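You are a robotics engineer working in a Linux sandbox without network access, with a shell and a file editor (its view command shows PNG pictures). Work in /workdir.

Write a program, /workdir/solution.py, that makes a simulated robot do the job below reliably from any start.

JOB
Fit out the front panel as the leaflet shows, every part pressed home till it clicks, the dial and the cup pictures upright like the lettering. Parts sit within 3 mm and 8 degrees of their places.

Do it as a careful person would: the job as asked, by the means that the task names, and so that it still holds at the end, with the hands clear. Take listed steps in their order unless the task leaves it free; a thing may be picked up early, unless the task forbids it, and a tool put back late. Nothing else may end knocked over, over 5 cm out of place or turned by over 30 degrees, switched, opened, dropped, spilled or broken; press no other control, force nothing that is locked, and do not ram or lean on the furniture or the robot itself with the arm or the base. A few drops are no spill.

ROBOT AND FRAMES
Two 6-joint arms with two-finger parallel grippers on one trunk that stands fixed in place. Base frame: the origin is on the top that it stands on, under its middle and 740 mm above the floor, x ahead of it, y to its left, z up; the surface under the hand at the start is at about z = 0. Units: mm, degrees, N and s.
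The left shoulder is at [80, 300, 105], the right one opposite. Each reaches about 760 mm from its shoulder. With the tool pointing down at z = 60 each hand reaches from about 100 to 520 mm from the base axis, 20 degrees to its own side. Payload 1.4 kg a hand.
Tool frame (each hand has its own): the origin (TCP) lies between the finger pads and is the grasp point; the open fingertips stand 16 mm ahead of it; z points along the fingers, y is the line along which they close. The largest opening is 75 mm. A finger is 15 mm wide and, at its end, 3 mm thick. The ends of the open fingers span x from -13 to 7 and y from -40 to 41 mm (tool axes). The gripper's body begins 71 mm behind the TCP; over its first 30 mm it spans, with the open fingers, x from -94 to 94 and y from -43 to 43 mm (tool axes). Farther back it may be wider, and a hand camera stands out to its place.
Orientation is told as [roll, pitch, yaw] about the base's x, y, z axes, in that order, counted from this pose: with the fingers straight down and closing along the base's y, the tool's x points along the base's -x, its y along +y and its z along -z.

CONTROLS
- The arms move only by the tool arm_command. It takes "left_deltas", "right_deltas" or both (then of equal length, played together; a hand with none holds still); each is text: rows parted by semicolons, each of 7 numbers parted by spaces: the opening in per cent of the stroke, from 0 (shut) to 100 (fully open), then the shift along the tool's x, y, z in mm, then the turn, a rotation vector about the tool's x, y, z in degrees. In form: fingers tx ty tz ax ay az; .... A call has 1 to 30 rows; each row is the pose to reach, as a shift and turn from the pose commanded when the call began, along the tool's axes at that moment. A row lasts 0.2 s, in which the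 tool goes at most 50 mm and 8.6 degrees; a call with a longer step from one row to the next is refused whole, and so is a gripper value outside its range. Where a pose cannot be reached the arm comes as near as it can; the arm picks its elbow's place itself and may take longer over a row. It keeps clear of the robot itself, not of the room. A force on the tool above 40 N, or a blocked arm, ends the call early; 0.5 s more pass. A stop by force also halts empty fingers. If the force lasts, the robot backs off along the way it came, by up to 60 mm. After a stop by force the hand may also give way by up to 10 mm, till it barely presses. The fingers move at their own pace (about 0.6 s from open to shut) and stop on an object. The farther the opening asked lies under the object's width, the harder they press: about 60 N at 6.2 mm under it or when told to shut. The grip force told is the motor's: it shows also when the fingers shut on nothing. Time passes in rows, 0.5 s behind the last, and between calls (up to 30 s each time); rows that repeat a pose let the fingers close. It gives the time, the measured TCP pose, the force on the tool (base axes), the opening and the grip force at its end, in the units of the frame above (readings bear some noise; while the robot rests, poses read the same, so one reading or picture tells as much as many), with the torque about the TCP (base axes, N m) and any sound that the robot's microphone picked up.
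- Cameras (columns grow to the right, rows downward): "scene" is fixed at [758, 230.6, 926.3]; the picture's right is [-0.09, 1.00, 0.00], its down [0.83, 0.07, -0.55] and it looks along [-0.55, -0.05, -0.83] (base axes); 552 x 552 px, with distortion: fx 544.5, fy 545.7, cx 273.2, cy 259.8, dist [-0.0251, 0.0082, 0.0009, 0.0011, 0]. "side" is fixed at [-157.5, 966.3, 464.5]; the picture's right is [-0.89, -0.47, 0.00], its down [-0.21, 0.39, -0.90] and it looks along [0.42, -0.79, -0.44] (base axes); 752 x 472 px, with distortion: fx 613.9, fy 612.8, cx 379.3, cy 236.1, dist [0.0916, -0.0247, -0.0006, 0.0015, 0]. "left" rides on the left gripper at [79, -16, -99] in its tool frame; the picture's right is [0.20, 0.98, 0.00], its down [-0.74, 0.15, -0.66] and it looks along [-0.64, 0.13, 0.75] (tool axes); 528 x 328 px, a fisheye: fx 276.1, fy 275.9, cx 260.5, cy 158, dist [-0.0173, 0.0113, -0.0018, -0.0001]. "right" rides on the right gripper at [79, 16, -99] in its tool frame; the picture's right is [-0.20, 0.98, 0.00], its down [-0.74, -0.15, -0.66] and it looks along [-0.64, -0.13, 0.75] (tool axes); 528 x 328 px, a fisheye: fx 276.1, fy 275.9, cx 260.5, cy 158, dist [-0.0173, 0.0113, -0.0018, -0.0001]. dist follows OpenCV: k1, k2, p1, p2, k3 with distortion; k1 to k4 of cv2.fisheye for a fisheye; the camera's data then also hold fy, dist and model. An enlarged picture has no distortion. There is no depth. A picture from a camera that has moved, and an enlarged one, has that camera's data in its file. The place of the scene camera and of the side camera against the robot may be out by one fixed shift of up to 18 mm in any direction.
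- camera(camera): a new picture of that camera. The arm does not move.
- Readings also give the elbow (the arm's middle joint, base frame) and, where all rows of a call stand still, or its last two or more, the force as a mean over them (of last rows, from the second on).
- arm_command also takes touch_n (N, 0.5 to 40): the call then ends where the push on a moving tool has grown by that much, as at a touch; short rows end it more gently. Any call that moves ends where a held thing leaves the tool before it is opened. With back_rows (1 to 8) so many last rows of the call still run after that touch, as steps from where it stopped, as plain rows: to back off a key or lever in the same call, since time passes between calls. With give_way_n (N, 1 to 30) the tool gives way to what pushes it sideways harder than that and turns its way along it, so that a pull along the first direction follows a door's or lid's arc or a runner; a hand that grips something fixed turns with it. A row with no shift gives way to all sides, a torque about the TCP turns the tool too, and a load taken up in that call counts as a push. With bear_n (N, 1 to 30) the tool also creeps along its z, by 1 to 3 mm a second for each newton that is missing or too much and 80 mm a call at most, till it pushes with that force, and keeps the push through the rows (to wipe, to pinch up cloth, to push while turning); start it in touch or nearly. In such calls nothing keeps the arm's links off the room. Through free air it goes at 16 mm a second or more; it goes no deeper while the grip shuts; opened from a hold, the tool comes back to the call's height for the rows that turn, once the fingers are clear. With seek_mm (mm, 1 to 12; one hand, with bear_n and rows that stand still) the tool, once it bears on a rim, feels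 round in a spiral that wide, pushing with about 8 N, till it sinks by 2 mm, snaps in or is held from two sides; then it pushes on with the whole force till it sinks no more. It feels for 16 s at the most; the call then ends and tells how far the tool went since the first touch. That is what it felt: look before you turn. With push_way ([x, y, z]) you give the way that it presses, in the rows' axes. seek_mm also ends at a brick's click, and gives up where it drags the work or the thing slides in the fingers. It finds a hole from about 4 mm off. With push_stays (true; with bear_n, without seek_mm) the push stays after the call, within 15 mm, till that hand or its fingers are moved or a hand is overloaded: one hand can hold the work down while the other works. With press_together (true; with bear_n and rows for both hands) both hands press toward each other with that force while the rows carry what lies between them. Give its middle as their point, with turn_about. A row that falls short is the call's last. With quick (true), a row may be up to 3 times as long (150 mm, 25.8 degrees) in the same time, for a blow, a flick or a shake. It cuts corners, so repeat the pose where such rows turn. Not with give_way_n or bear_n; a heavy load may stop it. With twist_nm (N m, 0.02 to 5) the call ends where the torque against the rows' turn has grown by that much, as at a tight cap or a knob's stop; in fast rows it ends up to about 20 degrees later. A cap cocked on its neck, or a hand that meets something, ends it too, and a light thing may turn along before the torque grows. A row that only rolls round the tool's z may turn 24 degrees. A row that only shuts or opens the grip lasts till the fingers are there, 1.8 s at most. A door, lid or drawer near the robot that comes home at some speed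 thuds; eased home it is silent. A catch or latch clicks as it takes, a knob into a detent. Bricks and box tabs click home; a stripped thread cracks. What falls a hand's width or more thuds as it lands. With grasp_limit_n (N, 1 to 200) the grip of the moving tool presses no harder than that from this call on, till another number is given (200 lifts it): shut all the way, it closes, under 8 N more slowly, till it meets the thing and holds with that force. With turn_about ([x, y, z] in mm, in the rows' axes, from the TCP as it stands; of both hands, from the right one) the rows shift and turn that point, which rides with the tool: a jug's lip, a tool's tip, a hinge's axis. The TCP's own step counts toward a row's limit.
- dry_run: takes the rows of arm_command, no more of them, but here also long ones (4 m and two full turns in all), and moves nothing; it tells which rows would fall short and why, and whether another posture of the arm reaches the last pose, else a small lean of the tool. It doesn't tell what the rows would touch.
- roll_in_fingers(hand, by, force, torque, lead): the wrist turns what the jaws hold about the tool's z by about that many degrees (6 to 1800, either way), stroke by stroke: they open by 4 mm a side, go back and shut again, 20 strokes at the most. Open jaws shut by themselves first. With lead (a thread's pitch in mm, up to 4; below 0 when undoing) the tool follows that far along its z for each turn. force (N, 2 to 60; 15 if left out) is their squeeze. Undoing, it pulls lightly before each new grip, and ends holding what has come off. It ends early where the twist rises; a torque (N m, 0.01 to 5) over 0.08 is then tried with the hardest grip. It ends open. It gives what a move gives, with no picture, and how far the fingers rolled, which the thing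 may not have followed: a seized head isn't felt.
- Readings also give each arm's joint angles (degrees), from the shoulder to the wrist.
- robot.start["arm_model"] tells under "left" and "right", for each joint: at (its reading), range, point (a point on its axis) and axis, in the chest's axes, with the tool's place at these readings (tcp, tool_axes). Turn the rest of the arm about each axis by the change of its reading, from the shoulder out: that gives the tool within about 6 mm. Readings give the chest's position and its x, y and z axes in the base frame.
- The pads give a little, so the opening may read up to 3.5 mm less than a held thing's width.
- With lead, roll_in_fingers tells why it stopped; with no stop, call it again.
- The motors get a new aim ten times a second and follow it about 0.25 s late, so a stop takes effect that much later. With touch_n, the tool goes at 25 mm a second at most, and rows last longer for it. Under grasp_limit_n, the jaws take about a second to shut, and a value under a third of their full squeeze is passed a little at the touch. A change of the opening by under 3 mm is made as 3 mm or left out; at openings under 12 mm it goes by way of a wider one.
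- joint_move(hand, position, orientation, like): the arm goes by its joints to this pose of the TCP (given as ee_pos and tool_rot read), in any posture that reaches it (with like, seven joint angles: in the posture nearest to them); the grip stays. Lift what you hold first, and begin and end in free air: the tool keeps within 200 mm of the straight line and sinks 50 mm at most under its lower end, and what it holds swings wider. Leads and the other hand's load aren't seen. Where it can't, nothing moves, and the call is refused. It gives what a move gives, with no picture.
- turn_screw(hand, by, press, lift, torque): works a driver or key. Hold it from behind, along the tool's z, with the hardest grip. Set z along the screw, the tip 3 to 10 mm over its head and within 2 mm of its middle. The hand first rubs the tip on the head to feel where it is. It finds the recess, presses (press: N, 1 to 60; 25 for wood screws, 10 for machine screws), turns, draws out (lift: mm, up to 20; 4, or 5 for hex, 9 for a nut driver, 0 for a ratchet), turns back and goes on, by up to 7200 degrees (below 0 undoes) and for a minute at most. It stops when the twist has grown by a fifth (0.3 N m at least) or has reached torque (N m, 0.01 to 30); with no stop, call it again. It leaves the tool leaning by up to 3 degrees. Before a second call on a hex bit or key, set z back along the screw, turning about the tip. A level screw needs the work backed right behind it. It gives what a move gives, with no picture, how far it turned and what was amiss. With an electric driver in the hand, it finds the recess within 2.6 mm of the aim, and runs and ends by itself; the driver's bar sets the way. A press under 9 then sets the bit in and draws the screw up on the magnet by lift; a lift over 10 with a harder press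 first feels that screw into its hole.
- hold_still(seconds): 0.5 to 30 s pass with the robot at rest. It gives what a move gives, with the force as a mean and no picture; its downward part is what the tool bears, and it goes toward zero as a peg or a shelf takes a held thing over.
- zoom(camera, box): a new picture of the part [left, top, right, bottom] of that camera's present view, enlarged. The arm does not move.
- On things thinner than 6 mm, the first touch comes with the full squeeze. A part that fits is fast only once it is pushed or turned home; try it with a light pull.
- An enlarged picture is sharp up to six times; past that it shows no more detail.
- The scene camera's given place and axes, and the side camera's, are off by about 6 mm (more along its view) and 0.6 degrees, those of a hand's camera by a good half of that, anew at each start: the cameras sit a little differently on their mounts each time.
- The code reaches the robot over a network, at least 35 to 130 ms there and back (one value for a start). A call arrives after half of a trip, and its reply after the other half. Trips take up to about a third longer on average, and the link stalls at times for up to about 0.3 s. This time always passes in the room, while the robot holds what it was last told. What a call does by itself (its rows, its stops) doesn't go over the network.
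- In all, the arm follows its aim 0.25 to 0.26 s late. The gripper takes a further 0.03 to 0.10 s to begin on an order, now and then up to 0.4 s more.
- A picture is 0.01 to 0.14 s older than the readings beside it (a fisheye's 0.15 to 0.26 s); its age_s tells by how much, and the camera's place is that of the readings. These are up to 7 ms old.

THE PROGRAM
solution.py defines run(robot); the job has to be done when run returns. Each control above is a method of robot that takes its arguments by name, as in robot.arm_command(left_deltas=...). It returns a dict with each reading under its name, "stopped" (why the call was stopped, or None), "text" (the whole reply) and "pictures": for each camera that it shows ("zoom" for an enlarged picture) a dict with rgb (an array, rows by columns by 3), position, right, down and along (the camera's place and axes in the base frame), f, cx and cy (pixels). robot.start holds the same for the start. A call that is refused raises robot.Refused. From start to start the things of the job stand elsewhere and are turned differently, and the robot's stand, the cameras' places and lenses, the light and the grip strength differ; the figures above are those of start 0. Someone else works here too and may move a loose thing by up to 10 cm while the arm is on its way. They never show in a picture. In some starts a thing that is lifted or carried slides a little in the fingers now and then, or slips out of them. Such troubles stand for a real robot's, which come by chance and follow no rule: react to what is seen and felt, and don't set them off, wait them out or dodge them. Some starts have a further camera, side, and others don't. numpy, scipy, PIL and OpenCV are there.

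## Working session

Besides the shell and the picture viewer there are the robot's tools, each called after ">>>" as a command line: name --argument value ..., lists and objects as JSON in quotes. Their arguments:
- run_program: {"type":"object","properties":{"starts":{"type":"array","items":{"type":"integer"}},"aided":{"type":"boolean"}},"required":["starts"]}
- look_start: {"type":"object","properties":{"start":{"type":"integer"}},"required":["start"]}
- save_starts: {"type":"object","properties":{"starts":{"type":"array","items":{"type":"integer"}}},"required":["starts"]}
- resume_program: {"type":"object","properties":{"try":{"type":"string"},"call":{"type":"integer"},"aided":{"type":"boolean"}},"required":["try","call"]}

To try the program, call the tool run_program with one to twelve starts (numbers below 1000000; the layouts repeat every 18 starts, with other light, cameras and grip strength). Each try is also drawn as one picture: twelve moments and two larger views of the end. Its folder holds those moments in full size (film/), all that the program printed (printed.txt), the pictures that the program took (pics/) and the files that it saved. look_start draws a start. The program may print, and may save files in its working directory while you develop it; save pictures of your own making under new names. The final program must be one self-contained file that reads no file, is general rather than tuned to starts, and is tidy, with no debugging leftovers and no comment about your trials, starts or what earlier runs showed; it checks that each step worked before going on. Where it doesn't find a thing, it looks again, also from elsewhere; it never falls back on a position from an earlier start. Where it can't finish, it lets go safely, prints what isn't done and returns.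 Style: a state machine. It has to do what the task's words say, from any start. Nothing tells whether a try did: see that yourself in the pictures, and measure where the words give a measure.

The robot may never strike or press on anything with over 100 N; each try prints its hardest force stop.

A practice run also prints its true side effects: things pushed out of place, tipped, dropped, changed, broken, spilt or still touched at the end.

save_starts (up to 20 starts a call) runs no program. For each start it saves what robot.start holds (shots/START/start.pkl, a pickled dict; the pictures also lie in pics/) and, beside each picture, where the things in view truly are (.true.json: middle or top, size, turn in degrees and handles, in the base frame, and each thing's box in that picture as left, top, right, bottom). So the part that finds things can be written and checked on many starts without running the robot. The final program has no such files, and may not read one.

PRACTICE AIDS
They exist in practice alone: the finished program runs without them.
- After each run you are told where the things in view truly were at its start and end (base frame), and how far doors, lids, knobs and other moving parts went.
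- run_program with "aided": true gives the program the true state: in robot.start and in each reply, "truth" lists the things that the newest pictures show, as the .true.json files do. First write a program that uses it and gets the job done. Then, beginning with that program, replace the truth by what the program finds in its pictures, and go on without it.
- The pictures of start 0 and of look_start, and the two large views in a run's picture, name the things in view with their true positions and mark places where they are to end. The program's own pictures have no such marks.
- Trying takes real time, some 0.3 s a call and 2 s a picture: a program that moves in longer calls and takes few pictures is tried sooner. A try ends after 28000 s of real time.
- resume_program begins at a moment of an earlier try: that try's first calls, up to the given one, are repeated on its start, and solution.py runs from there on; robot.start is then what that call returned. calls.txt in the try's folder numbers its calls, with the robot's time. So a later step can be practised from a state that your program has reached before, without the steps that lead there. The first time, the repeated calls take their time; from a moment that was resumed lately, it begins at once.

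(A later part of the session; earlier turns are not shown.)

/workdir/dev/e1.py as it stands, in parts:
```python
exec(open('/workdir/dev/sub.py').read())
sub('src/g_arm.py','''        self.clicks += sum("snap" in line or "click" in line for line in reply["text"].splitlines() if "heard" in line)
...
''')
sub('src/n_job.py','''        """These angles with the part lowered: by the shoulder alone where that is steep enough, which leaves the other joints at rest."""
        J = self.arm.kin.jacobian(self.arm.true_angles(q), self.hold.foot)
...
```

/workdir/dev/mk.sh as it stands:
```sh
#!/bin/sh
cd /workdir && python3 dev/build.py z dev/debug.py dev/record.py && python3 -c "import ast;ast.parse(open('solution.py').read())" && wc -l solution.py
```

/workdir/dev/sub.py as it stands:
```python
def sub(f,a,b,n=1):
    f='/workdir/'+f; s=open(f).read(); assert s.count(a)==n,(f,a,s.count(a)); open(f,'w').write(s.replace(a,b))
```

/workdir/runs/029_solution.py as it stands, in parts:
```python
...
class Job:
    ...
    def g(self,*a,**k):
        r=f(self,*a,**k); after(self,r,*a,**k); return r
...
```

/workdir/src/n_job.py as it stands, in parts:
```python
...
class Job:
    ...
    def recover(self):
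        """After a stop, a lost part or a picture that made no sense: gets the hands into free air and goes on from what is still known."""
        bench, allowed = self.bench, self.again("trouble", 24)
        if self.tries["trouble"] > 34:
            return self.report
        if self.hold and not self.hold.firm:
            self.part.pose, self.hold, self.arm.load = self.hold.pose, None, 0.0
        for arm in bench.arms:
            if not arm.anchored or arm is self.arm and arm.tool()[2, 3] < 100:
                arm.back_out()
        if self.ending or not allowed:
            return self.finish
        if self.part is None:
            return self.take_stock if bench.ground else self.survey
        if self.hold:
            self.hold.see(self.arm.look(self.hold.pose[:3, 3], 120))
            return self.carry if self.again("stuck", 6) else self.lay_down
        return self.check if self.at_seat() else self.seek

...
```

>>> run_program --starts '[97,115,102,80,81,82]'

```text
start 97: the program ran to its end; ended at 1544 s after 815 calls; force stops 0; side effects: none; picture: runs/029_start97/film.png
truly, at the start (base frame, mm): front panel middle [303.0, 228.0, 27.0], turned 62.0 degrees; white button cap middle [601.0, 414.0, 9.0], turned -15.0 degrees; yellow button cap middle [713.0, 219.0, 9.0], turned -12.0 degrees; green button cap middle [524.0, 60.0, 12.0], turned 126.0 degrees; blue button cap middle [496.0, 227.0, 11.0], turned 121.0 degrees; red button cap middle [473.0, 1.0, 9.0], turned -80.0 degrees; panel gauge middle [250.0, -148.0, 22.0], turned -119.0 degrees; green pilot lens middle [393.0, -71.0, 8.0], turned 79.0 degrees; orange pilot lens middle [552.0, 257.0, 16.0], turned -72.0 degrees; mains rocker middle [148.0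, -113.0, 13.0], turned -49.0 degrees; walnut knob middle [535.0, 392.0, 14.0], turned -174.0 degrees; walnut knob middle [140.0, -13.0, 14.0], turned 0.0 degrees; brass union nut middle [203.0, -411.0, 12.0], turned -136.0 degrees; brass union nut middle [229.0, -438.0, 12.0], turned 117.0 degrees; kitting board middle [546.0, 182.0, 4.0], turned -131.0 degrees; brass union nut middle [180.0, -435.0, 12.0], turned -60.0 degrees
truly, at the end (base frame, mm): front panel middle [303.0, 228.0, 27.0], turned 62.0 degrees; white button cap middle [271.0, 169.0, 43.0], turned 62.0 degrees; yellow button cap middle [286.0, 196.0, 43.0], turned 61.0 degrees; green button cap middle [300.0, 223.0, 43.0], turned 62.0 degrees; blue button cap middle [315.0, 251.0, 43.0], turned 62.0 degrees; red button cap middle [330.0, 278.0, 43.0], turned 62.0 degrees; panel gauge middle [243.0, 118.0, 28.0], turned 62.0 degrees; green pilot lens middle [331.0, 326.0, 31.0], turned 90.0 degrees; orange pilot lens middle [370.0, 305.0, 31.0], turned 130.0 degrees; mains rocker middle [370.0, 353.0, 31.0], turned 62.0 degrees; walnut knob middle [393.0, 395.0, 54.0], turned -14.0 degrees; walnut knob middle [212.0, 61.0, 54.0], turned 60.0 degrees; brass union nut middle [157.0, -458.0, 12.0], turned 86.0 degrees; brass union nut middle [180.0, -435.0, 12.0], turned -60.0 degrees; brass union nut middle [203.0, -411.0, 12.0], turned -136.0 degrees; parts bin middle [219.0, -474.0, 30.0], turned -135.0 degrees
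All parts are fitted.
calls 815 real 1471 cpu 173 mem 476 began 47:28

start 115: the program ran to its end; ended at 1286 s after 698 calls; force stops 0; side effects: none; picture: runs/029_start115/film.png
truly, at the start (base frame, mm): front panel middle [303.0, 228.0, 27.0], turned 62.0 degrees; white button cap middle [601.0, 414.0, 9.0], turned -15.0 degrees; yellow button cap middle [713.0, 219.0, 9.0], turned -12.0 degrees; green button cap middle [524.0, 60.0, 12.0], turned 126.0 degrees; blue button cap middle [496.0, 227.0, 11.0], turned 121.0 degrees; red button cap middle [473.0, 1.0, 9.0], turned -80.0 degrees; panel gauge middle [250.0, -148.0, 22.0], turned -119.0 degrees; green pilot lens middle [393.0, -71.0, 8.0], turned 79.0 degrees; orange pilot lens middle [552.0, 257.0, 16.0], turned -72.0 degrees; mains rocker middle [148.0, -113.0, 13.0], turned -49.0 degrees; walnut knob middle [535.0, 392.0, 14.0], turned -174.0 degrees; walnut knob middle [140.0, -13.0, 14.0], turned 0.0 degrees; brass union nut middle [203.0, -411.0, 12.0], turned -136.0 degrees; brass union nut middle [229.0, -438.0, 12.0], turned 117.0 degrees; kitting board middle [546.0, 182.0, 4.0], turned -131.0 degrees; brass union nut middle [180.0, -435.0, 12.0], turned -60.0 degrees
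truly, at the end (base frame, mm): front panel middle [303.0, 228.0, 27.0], turned 62.0 degrees; white button cap middle [271.0, 169.0, 43.0], turned 62.0 degrees; yellow button cap middle [285.0, 196.0, 43.0], turned 61.0 degrees; green button cap middle [300.0, 224.0, 43.0], turned 62.0 degrees; blue button cap middle [315.0, 251.0, 43.0], turned 62.0 degrees; red button cap middle [330.0, 278.0, 43.0], turned 62.0 degrees; panel gauge middle [243.0, 118.0, 28.0], turned 62.0 degrees; green pilot lens middle [331.0, 326.0, 31.0], turned 92.0 degrees; orange pilot lens middle [370.0, 305.0, 31.0], turned 119.0 degrees; mains rocker middle [370.0, 353.0, 31.0], turned -119.0 degrees; walnut knob middle [393.0, 395.0, 54.0], turned -120.0 degrees; walnut knob middle [212.0, 61.0, 54.0], turned -178.0 degrees; brass union nut middle [157.0, -458.0, 12.0], turned 86.0 degrees; brass union nut middle [180.0, -435.0, 12.0], turned -60.0 degrees; brass union nut middle [203.0, -411.0, 12.0], turned -136.0 degrees; parts bin middle [219.0, -474.0, 30.0], turned -135.0 degrees
All parts are fitted.
calls 698 real 1217 cpu 137 mem 448 began 47:27

start 102: the program ran to its end; ended at 882 s after 494 calls; force stops 0; side effects: none; picture: runs/029_start102/film.png
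truly, at the start (base frame, mm): front panel middle [246.0, 2.0, 27.0], turned 84.0 degrees; white button cap middle [236.0, 375.0, 9.0], turned 35.0 degrees; yellow button cap middle [468.0, 346.0, 9.0], turned -34.0 degrees; green button cap middle [484.0, 2.0, 9.0], turned -77.0 degrees; blue button cap middle [401.0, 322.0, 9.0], turned 24.0 degrees; red button cap middle [422.0, 115.0, 17.0], turned 106.0 degrees; panel gauge middle [381.0, -367.0, 18.0], turned -110.0 degrees; green pilot lens middle [402.0, -214.0, 16.0], turned 125.0 degrees; orange pilot lens middle [472.0, -184.0, 11.0], turned 38.0 degrees; mains rocker middle [318.0, -268.0, 13.0], turned -16.0 degrees; walnut knob middle [178.0, 316.0, 14.0], turned 1.0 degrees; walnut knob middle [144.0, -415.0, 14.0], turned -53.0 degrees; kitting board middle [412.0, -159.0, 15.0], turned -90.0 degrees; kitting board middle [395.0, 120.0, 4.0], turned -91.0 degrees; brass union nut middle [584.0, -497.0, 12.0], turned -91.0 degrees; brass union nut middle [584.0, -530.0, 12.0], turned -15.0 degrees
truly, at the end (base frame, mm): front panel middle [246.0, 2.0, 27.0], turned 84.0 degrees; white button cap middle [239.0, -65.0, 43.0], turned 84.0 degrees; yellow button cap middle [242.0, -34.0, 43.0], turned 84.0 degrees; green button cap middle [245.0, -3.0, 43.0], turned 84.0 degrees; blue button cap middle [249.0, 27.0, 43.0], turned 84.0 degrees; red button cap middle [252.0, 58.0, 43.0], turned 83.0 degrees; panel gauge middle [233.0, -123.0, 28.0], turned 84.0 degrees; green pilot lens middle [234.0, 104.0, 31.0], turned -171.0 degrees; orange pilot lens middle [278.0, 99.0, 31.0], turned -95.0 degrees; mains rocker middle [261.0, 143.0, 31.0], turned 85.0 degrees; walnut knob middle [266.0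, 190.0, 54.0], turned 175.0 degrees; walnut knob middle [226.0, -187.0, 54.0], turned 39.0 degrees
All parts are fitted.
calls 494 real 826 cpu 82 mem 426 began 47:26

start 80: the program ran to its end; ended at 1008 s after 535 calls; force stops 0; side effects: none; picture: runs/029_start80/film.png
truly, at the start (base frame, mm): front panel middle [202.0, -222.0, 27.0], turned -84.0 degrees; white button cap middle [364.0, 67.0, 9.0], turned 53.0 degrees; yellow button cap middle [447.0, -273.0, 9.0], turned 124.0 degrees; green button cap middle [443.0, -114.0, 17.0], turned 92.0 degrees; blue button cap middle [365.0, -213.0, 17.0], turned -16.0 degrees; red button cap middle [314.0, 85.0, 9.0], turned -2.0 degrees; panel gauge middle [232.0, -578.0, 18.0], turned -167.0 degrees; green pilot lens middle [335.0, -582.0, 8.0], turned -39.0 degrees; orange pilot lens middle [429.0, -437.0, 8.0], turned -58.0 degrees; mains rocker middle [359.0, -475.0, 21.0], turned 40.0 degrees; walnut knob middle [38.0, 84.0, 14.0], turned -165.0 degrees; walnut knob middle [-18.0, -423.0, 14.0], turned 137.0 degrees; kitting board middle [355.0, -405.0, 15.0], turned -90.0 degrees; leaflet middle [578.0, -278.0, 133.0], turned -91.0 degrees; kitting board middle [394.0, -114.0, 4.0], turned -89.0 degrees
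truly, at the end (base frame, mm): front panel middle [200.0, -220.0, 27.0], turned -84.0 degrees; white button cap middle [193.0, -153.0, 43.0], turned -84.0 degrees; yellow button cap middle [197.0, -184.0, 43.0], turned -85.0 degrees; green button cap middle [200.0, -215.0, 43.0], turned -84.0 degrees; blue button cap middle [203.0, -246.0, 43.0], turned -83.0 degrees; red button cap middle [206.0, -277.0, 43.0], turned 96.0 degrees; panel gauge middle [187.0, -96.0, 28.0], turned -84.0 degrees; green pilot lens middle [233.0, -317.0, 31.0], turned -143.0 degrees; orange pilot lens middle [189.0, -322.0, 31.0], turned -112.0 degrees; mains rocker middle [215.0, -361.0, 31.0], turned -84.0 degrees; walnut knob middle [181.0, -31.0, 54.0], turned 161.0 degrees; walnut knob middle [220.0, -409.0, 54.0], turned 171.0 degrees; kitting board middle [355.0, -405.0, 15.0], turned -90.0 degrees
All parts are fitted.
calls 535 real 971 cpu 99 mem 393 began 47:38

start 81: the program ran to its end; ended at 1246 s after 629 calls; force stops 0; side effects: none; picture: runs/029_start81/film.png
truly, at the start (base frame, mm): front panel middle [200.0, -54.0, 27.0], turned -96.0 degrees; white button cap middle [297.0, 221.0, 10.0], turned 114.0 degrees; yellow button cap middle [342.0, 15.0, 17.0], turned -122.0 degrees; green button cap middle [458.0, 250.0, 9.0], turned -145.0 degrees; blue button cap middle [396.0, 150.0, 17.0], turned 123.0 degrees; red button cap middle [438.0, 69.0, 11.0], turned 131.0 degrees; panel gauge middle [237.0, -404.0, 18.0], turned -152.0 degrees; green pilot lens middle [312.0, -110.0, 16.0], turned -41.0 degrees; orange pilot lens middle [419.0, 0.0, 15.0], turned -24.0 degrees; mains rocker middle [313.0, -44.0, 13.0], turned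 -89.0 degrees; walnut knob middle [171.0, 252.0, 14.0], turned 79.0 degrees; walnut knob middle [365.0, -402.0, 14.0], turned 96.0 degrees; kitting board middle [355.0, -205.0, 15.0], turned -90.0 degrees; kitting board middle [366.0, 120.0, 4.0], turned -88.0 degrees; leaflet middle [555.0, -109.0, 133.0], turned -92.0 degrees; brass union nut middle [534.0, -547.0, 12.0], turned -91.0 degrees
truly, at the end (base frame, mm): front panel middle [200.0, -53.0, 27.0], turned -96.0 degrees; white button cap middle [206.0, 13.0, 43.0], turned -96.0 degrees; yellow button cap middle [203.0, -18.0, 43.0], turned -96.0 degrees; green button cap middle [200.0, -48.0, 43.0], turned -97.0 degrees; blue button cap middle [197.0, -79.0, 43.0], turned -96.0 degrees; red button cap middle [194.0, -110.0, 43.0], turned 84.0 degrees; panel gauge middle [212.0, 71.0, 28.0], turned -96.0 degrees; green pilot lens middle [211.0, -155.0, 31.0], turned -33.0 degrees; orange pilot lens middle [168.0, -151.0, 31.0], turned 52.0 degrees; mains rocker middle [185.0, -195.0, 31.0], turned -96.0 degrees; walnut knob middle [219.0, 136.0, 54.0], turned -18.0 degrees; walnut knob middle [180.0, -242.0, 54.0], turned -6.0 degrees
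All parts are fitted.
calls 629 real 1182 cpu 127 mem 509 began 47:36

start 82: the program ran to its end; ended at 1132 s after 611 calls; force stops 0; side effects: none; picture: runs/029_start82/film.png
truly, at the start (base frame, mm): front panel middle [234.0, -10.0, 27.0], turned -88.0 degrees; white button cap middle [306.0, 236.0, 10.0], turned 107.0 degrees; yellow button cap middle [359.0, 61.0, 17.0], turned 74.0 degrees; green button cap middle [474.0, 58.0, 9.0], turned 125.0 degrees; blue button cap middle [116.0, 171.0, 9.0], turned -177.0 degrees; red button cap middle [220.0, 302.0, 9.0], turned -165.0 degrees; panel gauge middle [439.0, -203.0, 23.0], turned -136.0 degrees; green pilot lens middle [472.0, -1.0, 8.0], turned 124.0 degrees; orange pilot lens middle [442.0, -69.0, 8.0], turned 44.0 degrees; mains rocker middle [335.0, -312.0, 13.0], turned 97.0 degrees; walnut knob middle [409.0, 331.0, 14.0], turned 166.0 degrees; walnut knob middle [231.0, -309.0, 14.0], turned 90.0 degrees; kitting board middle [377.0, 147.0, 4.0], turned -88.0 degrees; kitting board middle [380.0, -126.0, 15.0], turned -90.0 degrees; brass union nut middle [584.0, -497.0, 12.0], turned -91.0 degrees; leaflet middle [622.0, 85.0, 133.0], turned -90.0 degrees
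truly, at the end (base frame, mm): front panel middle [233.0, -11.0, 27.0], turned -88.0 degrees; white button cap middle [231.0, 56.0, 43.0], turned -88.0 degrees; yellow button cap middle [232.0, 25.0, 43.0], turned -88.0 degrees; green button cap middle [233.0, -6.0, 43.0], turned -89.0 degrees; blue button cap middle [234.0, -37.0, 43.0], turned -87.0 degrees; red button cap middle [235.0, -68.0, 43.0], turned -88.0 degrees; panel gauge middle [229.0, 114.0, 28.0], turned -89.0 degrees; green pilot lens middle [258.0, -110.0, 31.0], turned -58.0 degrees; orange pilot lens middle [214.0, -111.0, 31.0], turned -37.0 degrees; mains rocker middle [238.0, -153.0, 31.0], turned -89.0 degrees; walnut knob middle [227.0, 179.0, 54.0], turned 62.0 degrees; walnut knob middle [239.0, -201.0, 54.0], turned 32.0 degrees
All parts are fitted.
calls 611 real 1078 cpu 105 mem 419 began 47:28
```

```bash
cd /workdir; dev/odd 029 | cut -c1-260; for r in 029_start81 029_start82 029_start115 029_start97; do echo $r; grep -n "seated" runs/$r/debug.txt | tail -12 | cut -c1-130; done | head -60
```

```text
== 029_start102
346 [green lens] appr gras carr alig inse *snap *pop *snap chec 
368   ## heard: pop
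== 029_start115
186 [yellow cap] appr gras seek RG ok
437 [orange lens] appr gras carr alig inse *snap chec pres chec 
632 [steam knob] appr gras carr alig inse alig inse *snap chec 
== 029_start80
439 [steam knob] appr gras carr alig inse alig inse alig inse *snap chec 
== 029_start81
121 [white cap] appr seek RG ok
211 [green cap] appr gras carr alig inse alig inse *snap chec 
278 [red cap] appr seek RG RG appr gras carr alig inse alig inse *snap chec 
== 029_start82
114 [white cap] appr gras carr look set_ !!Blocked(stopped in row)@125 reco seek okp
372 [orange lens] appr gras !!Blocked(stopped in row)@383 reco seek okp
== 029_start97
169 [white cap] seek ok
029_start81
146:255   seated s0.87 a0.99 q0.72 sh0.9 [0.2 0.6 1.5 1.4] [-0.1 -0.2  0.6] clicks 1 v55
172:278   seated s0.87 a0.92 q0.68 sh0.9 [0.2 0.9 0.5 0.2] [0.  0.2 0.9] clicks 1 v62
268:405   seated s0.81 a0.94 q0.58 sh0.9 [2.  2.7 0.6 0.1] [-1.9 -0.2  2.7] clicks 1 v94
297:436   seated s0.92 a0.96 q0.81 sh1.0 [ 0.6 -0.1  0.8  0. ] [-0.2 -0.6 -0.1] clicks 1 v101
325:469   seated s0.93 a0.95 q0.56 sh1.0 [1.4 7.6 2.1 0. ] [ 1.2 -0.6  7.6] clicks 0 v109
334:481   seated s0.90 a0.97 q0.61 sh0.9 [0.2 0.8 0.2 0. ] [-0.2 -0.   0.8] clicks 1 v112
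362:513   seated s0.88 a0.97 q0.54 sh1.0 [0.5 5.  1.5 0. ] [0.3 0.4 5. ] clicks 0 v120
370:523   seated s0.89 a0.97 q0.61 sh0.9 [0.4 1.8 1.8 0. ] [-0.3 -0.3  1.8] clicks 1 v123
413:564   seated s0.90 a0.94 q0.73 sh0.9 [0.4 1.7 1.1 0.2] [ 0.4 -0.1  1.7] clicks 0 v134
422:575   seated s0.88 a0.95 q0.72 sh0.9 [0.3 0.3 0.5 0.1] [ 0.2 -0.1  0.3] clicks 1 v137
451:602   seated s0.82 a0.89 q0.65 sh1.0 [ 0.7 -0.8  1.6  0. ] [ 0.5  0.4 -0.8] clicks 1 v144
478:628   seated s0.79 a0.95 q0.67 sh1.0 [ 0.3 -0.1  1.3  0. ] [ 0.1  0.2 -0.1] clicks 1 v150
029_start82
166:259   seated s0.86 a0.89 q0.65 sh1.0 [0.3 2.7 1.3 0.2] [ 0.1 -0.3  2.7] clicks 0 v59
175:272   seated s0.84 a0.89 q0.64 sh0.9 [0.2 0.8 1.5 0.5] [-0.  -0.2  0.8] clicks 1 v62
205:304   seated s0.98 a0.96 q0.75 sh0.9 [0.2 0.6 0.9 0.4] [-0.1 -0.2  0.6] clicks 1 v69
248:372   seated s0.78 a0.95 q0.68 sh0.8 [ 0.4 -0.3  1.5  0.1] [-0.  -0.4 -0.3] clicks 1 v82
289:420   seated s0.93 a0.98 q0.47 sh0.7 [0.1 1.5 1.  0. ] [-0.   0.1  1.5] clicks 0 v94
298:431   seated s0.85 a0.98 q0.58 sh0.9 [0.2 0.4 0.3 0. ] [ 0.2 -0.   0.4] clicks 1 v97
343:489   seated s0.83 a0.97 q0.51 sh1.0 [0.  3.5 0.6 0. ] [-0.   0.   3.5] clicks 0 v109
352:502   seated s0.92 a0.94 q0.60 sh0.9 [0.2 0.5 0.3 0. ] [-0.  -0.2  0.5] clicks 1 v112
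383:539   seated s0.62 a0.85 q0.44 sh0.4 [0.2 1.3 1.1 2.1] [0.  0.2 1.3] clicks 0 v121
392:549   seated s0.80 a0.95 q0.65 sh0.9 [0.2 0.3 1.  0.1] [ 0.2 -0.1  0.3] clicks 1 v124
420:581   seated s0.89 a0.91 q0.72 sh1.0 [ 0.4 -0.2  0.9  0. ] [ 0.4 -0.1 -0.2] clicks 1 v131
448:610   seated s0.86 a0.97 q0.74 sh1.0 [ 0.3 -0.3  1.5  0. ] [ 0.2 -0.2 -0.3] clicks 1 v138
029_start115
260:379   seated s0.95 a0.93 q0.69 sh0.9 [0.2 1.4 0.7 0. ] [-0.1 -0.1  1.4] clicks 0 v88
269:392   seated s0.98 a0.96 q0.75 sh0.9 [0.1 0.4 1.6 0.1] [-0.1 -0.   0.4] clicks 1 v91
301:427   seated s0.88 a0.97 q0.78 sh1.0 [0.8 0.7 1.  0.8] [-0.5 -0.6  0.7] clicks 0 v99
309:437   seated s0.88 a0.97 q0.78 sh1.0 [ 0.4 -0.2  1.2  0.9] [-0.3 -0.3 -0.2] clicks 1 v102
341:471   seated s0.96 a0.97 q0.58 sh1.0 [0.3 5.3 1.8 0. ] [ 0.3 -0.2  5.3] clicks 1 v110
347:479   seated s0.88 a0.97 q0.60 sh0.9 [0.4 1.6 1.8 0. ] [-0.1 -0.4  1.6] clicks 1 v113
392:536   seated s0.88 a1.00 q0.55 sh1.0 [0.4 5.7 1.5 0. ] [0.4 0.  5.7] clicks 0 v125
400:546   seated s0.87 a0.96 q0.58 sh0.9 [0.3 1.  1.  0. ] [ 0.  -0.3  1. ] clicks 1 v128
462:622   seated s0.90 a0.94 q0.73 sh0.9 [0.4 2.  0.4 0.1] [ 0.  -0.4  2. ] clicks 0 v144
471:632   seated s0.92 a0.94 q0.74 sh0.9 [0.2 0.9 0.1 0. ] [-0.1 -0.1  0.9] clicks 1 v147
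513:671   seated s0.84 a0.92 q0.69 sh1.0 [ 0.5 -0.6  1.2  0. ] [-0.5  0.3 -0.6] clicks 1 v158
541:697   seated s0.79 a0.85 q0.60 sh1.0 [0.2 0.6 0.5 0. ] [-0.1 -0.1  0.6] clicks 1 v165
029_start97
260:513   seated s0.94 a0.93 q0.70 sh0.9 [0.1 0.6 1.8 0.4] [-0.  -0.1  0.6] clicks 1 v100
290:542   seated s0.87 a0.97 q0.77 sh1.0 [0.9 0.9 1.2 1.1] [-0.7 -0.6  0.9] clicks 0 v107
299:554   seated s0.88 a0.97 q0.78 sh1.0 [ 0.6 -0.2  1.4  1.1] [-0.4 -0.5 -0.2] clicks 1 v110
327:591   seated s0.91 a0.97 q0.55 sh1.0 [0.3 3.8 1.  0. ] [ 0.2 -0.3  3.8] clicks 0 v118
336:602   seated s0.86 a0.96 q0.58 sh0.9 [0.3 1.9 1.6 0. ] [-0.2 -0.2  1.9] clicks 1 v121
381:654   seated s0.97 a0.98 q0.60 sh1.0 [0.4 4.6 0.5 0. ] [ 0.3 -0.3  4.6] clicks 0 v133
389:663   seated s0.94 a0.93 q0.61 sh0.9 [0.3 1.4 1.6 0. ] [-0.  -0.3  1.4] clicks 1 v136
452:732   seated s0.89 a0.94 q0.71 sh0.9 [0.  1.9 0.6 0.4] [0.  0.  1.9] clicks 0 v152
461:743   seated s0.90 a0.93 q0.72 sh0.9 [0.1 0.7 0.2 0.8] [-0.1 -0.   0.7] clicks 1 v155
490:770   seated s0.86 a0.96 q0.73 sh1.0 [0.4 1.  1.3 0. ] [ 0.4 -0.2  1. ] clicks 0 v163
498:781   seated s0.86 a0.97 q0.74 sh1.0 [ 0.4 -0.5  1.   0. ] [ 0.4 -0.1 -0.5] clicks 1 v166
527:814   seated s0.75 a0.91 q0.61 sh1.0 [ 0.3 -0.2  1.4  0. ] [-0.2 -0.2 -0.2] clicks 1 v173
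```

```bash
cd /workdir && cat src/h_parts.py && cat dev/crop.py | head -30
```

```text
# --------------------------------------------------------------------------- what each part is and how it may be held
def tipped(degrees, toward=0.0):
    """The direction that lies this far from a part's z, toward that bearing."""
    return rot((0, 0, toward)) @ rot((0, degrees, 0)) @ EZ


class Part:
    """A part to be fitted.

    seat: its pose on the panel when it is home. entry: its height above the seat when its foot meets the rim.
    loose: the greatest such height at which it may be let go. spins: turns about its z that leave it as it was.
    rests: its directions that point up when it lies flat; leans: those when it lies on the edge of something.
    pinches: bearing, width and height of the lines along which the fingers may close; they reach depth farther.
    Those at another height than the first are for tight places.
    top: where it is pressed. cues: the kinds of spot that may be this part. least: the quality from which a sighting counts,
    least_blank: that for one without its picture. end_on: the angle from its z within which its head hides the rest of it.
    """
    spins, depth, drop_tilt, weight = [0], 5.0, 15.0, 0.0
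    pictured, round, tries, least, least_blank, end_on = False, False, 10, 0.3, 0.3, 0

    def __init__(self, name, shape, cues, seat):
        self.name, self.shape, self.cues, self.seat = name, shape, cues, shift(*seat)
        self.pose, self.handled, self.home = None, False, False
        back = shift(-2, 0, self.depth - 16)
        grips = [(turn(0, 0, bearing - 90) @ shift(0, 0, z) @ pose(TOOL_DOWN) @ turn(0, tilt, 0) @ back, width, z)
                 for bearing, width, z in self.pinches for tilt in range(-180, 180, 4)]
        self.grips, self.widths, heights = (np.array(x, float) for x in zip(*grips))
        self.awkward = 7.0 * (heights != heights[0])
        self.turns = np.array([turn(0, 0, a) for a in self.spins])

    def resting(self, up, yaw, point):
        """Its pose with this direction of it pointing up and its lowest corner at the height of the point."""
        R = rot((0, 0, yaw)) @ align(up, EZ)
        return pose(R, point - EZ * (self.shape.verts @ R[2]).min())

    def misfit(self, T, seat):
        """How far T lies beside and above the seat in mm, and by how many degrees it is tilted and turned."""
        D = inv(seat) @ T
        yaw = rotvec(align(D[:3, 2], EZ) @ D[:3, :3])[2]
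        turned = 0.0 if len(self.spins) > 2 else min(abs(wrap(yaw - a)) for a in self.spins)
        return math.hypot(D[0, 3], D[1, 3]), D[2, 3], between(D[:3, 2], EZ), turned

    def seated(self, T, seat):
        """Its pose on the seat that is nearest to T."""
        if len(self.spins) > 2:
            return pose(align(T[:3, 2], seat[:3, 2]) @ T[:3, :3], seat[:3, 3])
        return min(seat @ self.turns, key=lambda home: apart(home, T)[1])

    def fit(self, shot, T, prior, reaches, screens):
        return Fit([shot], self.shape, T, prior, reaches, 1.0, screens)

    def nearest_rest(self, R):
        """The orientation nearest to R in which it lies flat."""
        ups = [rot((0, 0, spin)) @ up for up in self.rests for spin in (range(0, 360, 3) if self.round else self.spins)]
        return align(R @ max(ups, key=lambda up: R[2] @ up), EZ) @ R

    def turned_by(self, A, B):
        """The least angle between two poses of it, as they look."""
        if self.round:
            return between(A[:3, 2], B[:3, 2])
        return min(angle(A[:3, :3].T @ B[:3, :3] @ spin[:3, :3]) for spin in self.turns)


class Cap(Part):
    pinches = [(0, 22, 0), (90, 20, 0), (180, 22, 0), (270, 20, 0)]
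    rests, leans = [EZ, EX, -EX, EY, -EY, -EZ], [tipped(30, a) for a in range(0, 360, 45)]
    entry, loose, depth, top, pictured, tries = 6.7, 3.5, -1.0, 8.5, True, 24

    def __init__(self, colour, x):
        self.spins, self.least_blank = [0, 180] if colour == "red" else [0], 0.52 if colour == "white" else 0.3
        super().__init__(colour + " cap", cap_shape(colour), ["white", "dark"] if colour == "white" else [colour], (x, 0, 8.8))


class Gauge(Part):
    pinches = [(a, 54, 12.5) for a in range(0, 360, 15)]
    rests, leans = [EZ, -EZ] + [tipped(80, a) for a in range(0, 360, 90)], [tipped(20)]
    entry, loose, top, weight, pictured, round, tries, least = 22.1, 12.0, 16.9, 4.0, True, True, 4, 0.5

    def __init__(self):
        super().__init__("gauge", gauge_shape(), ["white", "dark", "black"], (-125, 0, -4.6))

    def fit(self, shot, T, prior, reaches, screens):
        fit = super().fit(shot, T, prior, reaches, screens)
        if not fit.count or between(-fit.T[:3, 3], fit.T[:3, 2]) > 72:
            return fit
        fit.support *= 0.6
        return max([fit] + [DialFit(shot, start, prior, screens) for start in (T, fit.T)], key=lambda f: f.merit)


class Lens(Part):
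    pinches, spins = [(90, 17.5, 9.5), (90, 12, -6)], list(range(0, 360, 15))
    rests, leans = [tipped(81)], [tipped(62), tipped(102), EZ]
    entry, loose, top, drop_tilt, round, end_on = 20.0, 11.0, 17.0, 5.0, True, 24

    def __init__(self, colour, tone, y):
        super().__init__(colour + " lens", lens_shape(tone), [colour, "black"], (100, y, -3))


class Rocker(Part):
    pinches, spins = [(0, 27, 5.5), (90, 35, 5.5), (90, 28, 15), (90, 29, -8)], [0, 180]
    rests, leans = [EZ, tipped(82), tipped(82, 90), -EZ], [tipped(58), tipped(58, 90), tipped(105)]
    entry, loose, top, end_on = 20.0, 11.0, 14.0, 15

    def __init__(self):
        super().__init__("rocker", rocker_shape(), ["red", "black"], (141.8, 0, -3.5))


class Knob(Part):
    pinches, spins = [(90, 42, 0)], list(range(0, 360, 15))
    rests, leans = [EZ, EX, -EZ], [tipped(20)]
    entry, loose, depth, top, round = 14.0, 6.0, 6.0, 14.0, True

    def __init__(self, name, x):
        super().__init__(name, knob_shape(), ["brown"], (x, 0, 20))


def parts_in_order():
    """The parts in the order of the leaflet's steps."""
    return ([Cap(colour, x) for colour, x in zip(CAP_PICTURES, SOCKET_X)]
            + [Gauge(), Lens("orange", "orange", -22), Lens("green", "lime", 22), Rocker()]
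            + [Knob(name, x) for name, x in zip(("steam knob", "water knob"), SHAFT_X)])
# crop.py RUN SIZE CALL... : middle crops of raw zoom pictures (call = number in debug.txt), around the part
import sys,glob,pickle,cv2,numpy as np
run,half=sys.argv[1],int(sys.argv[2]); d='/workdir/runs/'+run
log=pickle.load(open(d+'/log.pkl','rb'))['log']; idx=np.cumsum([n=='zoom' and 'refused' not in r for n,k,r in log])-1
files=sorted(glob.glob(d+'/pics/*_zoom.png'),key=lambda f:int(f.split('/')[-1].split('_')[0]))
ims=[]
for a in sys.argv[3:]:
    n=int(a); im=cv2.imread(files[idx[n-1]]); h=im.shape[0]//2
    c=cv2.resize(im[h-half:h+half,h-half:h+half],(380,380),interpolation=cv2.INTER_CUBIC); cv2.putText(c,a,(3,18),0,.6,(0,255,255),2); ims.append(c)
while len(ims)%4 and len(ims)>4: ims.append(ims[0]*0)
cv2.imwrite('/workdir/pics/g.png',np.vstack([np.hstack(ims[i:i+4]) for i in range(0,len(ims),4)]))
```

```bash
cd /workdir && python3 dev/crop.py 029_start81 130 405 575 && cp pics/g.png pics/a.png && python3 dev/crop.py 029_start115 130 392 632 && python3 -c "
import cv2,numpy as np
cv2.imwrite('pics/g.png',np.hstack([cv2.imread('pics/a.png'),cv2.imread('pics/g.png')]))"; dev/lg 029_start82 . 118 135 | cut -c1-220; dev/lg 029_start82 . 372 392 | cut -c1-220; dev/lg 029_start102 . 360 380 | cut -c1-200
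```

```text
119 settle [0.2 -0.2 -0.1 -0. -0.4 -0.1]
122 hold True s0.73 a0.89 q0.52 sh1.0 w 21.00 off [0.1 -0. -0. -0.1 0.6 -0.1] at [1.9 -0. 17.1] v24
122 == carry white cap left t 239.50
122 plan stop tilt 2.14 [277.1 385.4 27. ] rel 0.00
123 == look_down white cap left t 242.20
124 hold True s0.80 a0.92 q0.58 sh1.0 w 21.00 off [0.1 -0. 0.2 -0.1 0.6 -0.1] at [1.9 -0. 17.2] v25
124 bare True
124 == set_down white cap left t 242.20
125 !! Blocked stopped in row 5 (left hand): the held thing left the tool; the commanded pose is now the measured one
125 == recover white cap left t 244.20
127 == seek white cap left t 246.30
129 sight white cap [279.4 384.8 23.4] s0.77 a0.95 q0.59 sh1.0 [274.9 380.1 10.3] up [-0. -1. 0.] v26
131 sight white cap [274.9 380.1 10.3] s0.90 a0.96 q0.73 sh1.0 [273. 379.8 10.9] up [-0. -1. 0.] v27
131 == approach white cap left t 252.20
131 pick left tilt 45.42 y -0.00 [263.6 384.8 24.3] open 36.00
133 again [272.3 380.5 9.7] moved [-0.7 0.7 -1.2 -0. 0.7 -0.9] v28
133 pick left tilt 44.83 y -0.01 [263.1 385.7 23.1] open 36.00
133 == grasp white cap left t 256.10
134 settle [0.7 -0.1 -0.4 -0. -0.4 0.1]
135 settle [0.1 -0.3 -0.6 -0.3 -0. 0.1]
372 measure p0.79/181 cal [1. 0.4 0.4] v81
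372 seated s0.78 a0.95 q0.68 sh0.8 [0.4 -0.3 1.5 0.1] [-0. -0.4 -0.3] clicks 1 v82
372 == next_part gauge right t 691.90
372 == approach orange lens right t 691.90
372 pick right tilt 38.39 y 0.21 [447.2 -83.4 20.6] open 31.50
374 again [439.8 -70.7 7.2] moved [-1.9 -0.8 1.8 0.2 0. 0.5] v83
374 pick right tilt 50.03 y 0.21 [445.6 -86.1 19.2] open 31.50
374 == grasp orange lens right t 700.70
377 settle [-1.5 3.3 0.5 0.7 0. -0.3]
381 settle [0.4 0.6 0.1 -0.8 -0.6 -0.3]
383 !! Blocked stopped in row 6 (right hand): the held thing left the tool; the commanded pose is now the measured one
383 == recover orange lens right t 717.70
385 == seek orange lens right t 719.80
387 sight orange lens [439.6 -70.2 41.3] s0.01 a0.01 q0.00 sh1.0 [428.3 -35.8 21. ] up [0. 0. 1.] v84
388 sight orange lens [439.6 -70.2 41.3] s0.97 a0.96 q0.75 sh1.0 [453.5 -140.2 8.5] up [1. 0.1 0.2] v85
390 sight orange lens [453.5 -140.2 8.5] s0.79 a0.98 q0.61 sh1.0 [453.4 -142.3 8.4] up [1. 0.2 0.2] v86
390 == approach orange lens right t 727.00
390 pick right tilt 37.80 y -0.00 [449.4 -128.4 19.8] open 34.00
392 again [453.2 -138.9 7.5] moved [-0.3 3.4 -0.9 -0.3 -0.1 0.4] v87
392 pick right tilt 38.11 y -0.01 [449. -124.9 18.8] open 34.00
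392 == grasp orange lens right t 734.10
362 settle [0.2 -0.3 -1.2 0.3 -0.4 -0.5]
363 measure p0.81/213 s0.85 a0.92 q0.59 sh1.0 foot [0.8 0.1 26.6] rot [-0.3 -0.5 0. ] at [11.4 0.2 15.7] cal [-2.1 -0.1 1. ] v79
363 == insert green lens right t 649.20
363 height 26.60
364 height 11.29
364 height 11.29
364 height 11.29
365 height 3.07
366 press 9 F [-2.8 -1.2 13.9] enc [-1.6 0.6 -2.2] clicks 3 w 16.20
367 ## heard: snap
367 press 15 F [-3.9 -2.6 19.2] enc [-2.9 2.1 -5.3] clicks 4 w 16.20 heard: snap
368 ## heard: pop
369 measure p0.86/187 s0.65 a0.50 q0.21 sh0.5 foot [-1.6 2.3 0.6] rot [0.2 -5.4 -0. ] at [11.6 0.1 15.7] cal [-0.4 -0.1 0.6] v80
369 height 0.53
371 ## heard: snap
373 == check green lens right t 666.50
374 measure p0.81/202 cal [-3.1 -0.4 1.2] v81
374 seated s0.90 a0.98 q0.60 sh0.5 [1.6 -0.4 4.8 0. ] [0.2 -1.5 -0.4] clicks 1 v82
374 == next_part green lens right t 666.50
374 == approach rocker right t 666.50
374 pick right tilt 1.51 y -0.00 [312.5 -266.2 24.2] open 49.00
376 again [315.5 -267.9 12.9] moved [-0. -0.7 0.4 -0. 0.3 0.1] v83
376 pick right tilt 1.82 y -0.00 [312.6 -266.9 24.5] open 49.00
376 == grasp rocker right t 675.80
377 settle [0.1 -0.4 -0.9 0.2 0.1 0. ]
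380 settle [-0.2 -0. 0.7 0.6 -0.2 -0.1]
```

View /workdir/pics/g.png

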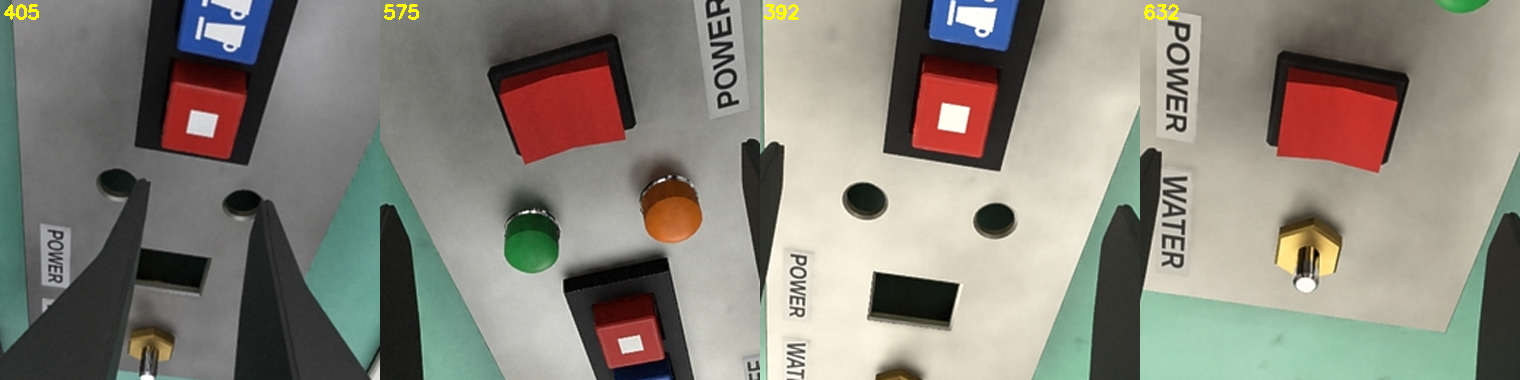

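```bash
cd /workdir && python3 - <<'E'
exec(open('dev/sub.py').read())
sub('src/n_job.py','"""After a stop, a lost part or a picture that made no sense: gets the hands into free air and goes on from what is still known."""','"""After a stop, a lost part or a picture that made no sense: frees the hands and goes on from what is still known."""')
E
awk 'length>136' src/*.py; grep -n "frees the hands" src/n_job.py; dev/mk.sh && cp solution.py runs/030_solution.py
```

```text
358:        """After a stop, a lost part or a picture that made no sense: frees the hands and goes on from what is still known."""
2660 solution.py
```

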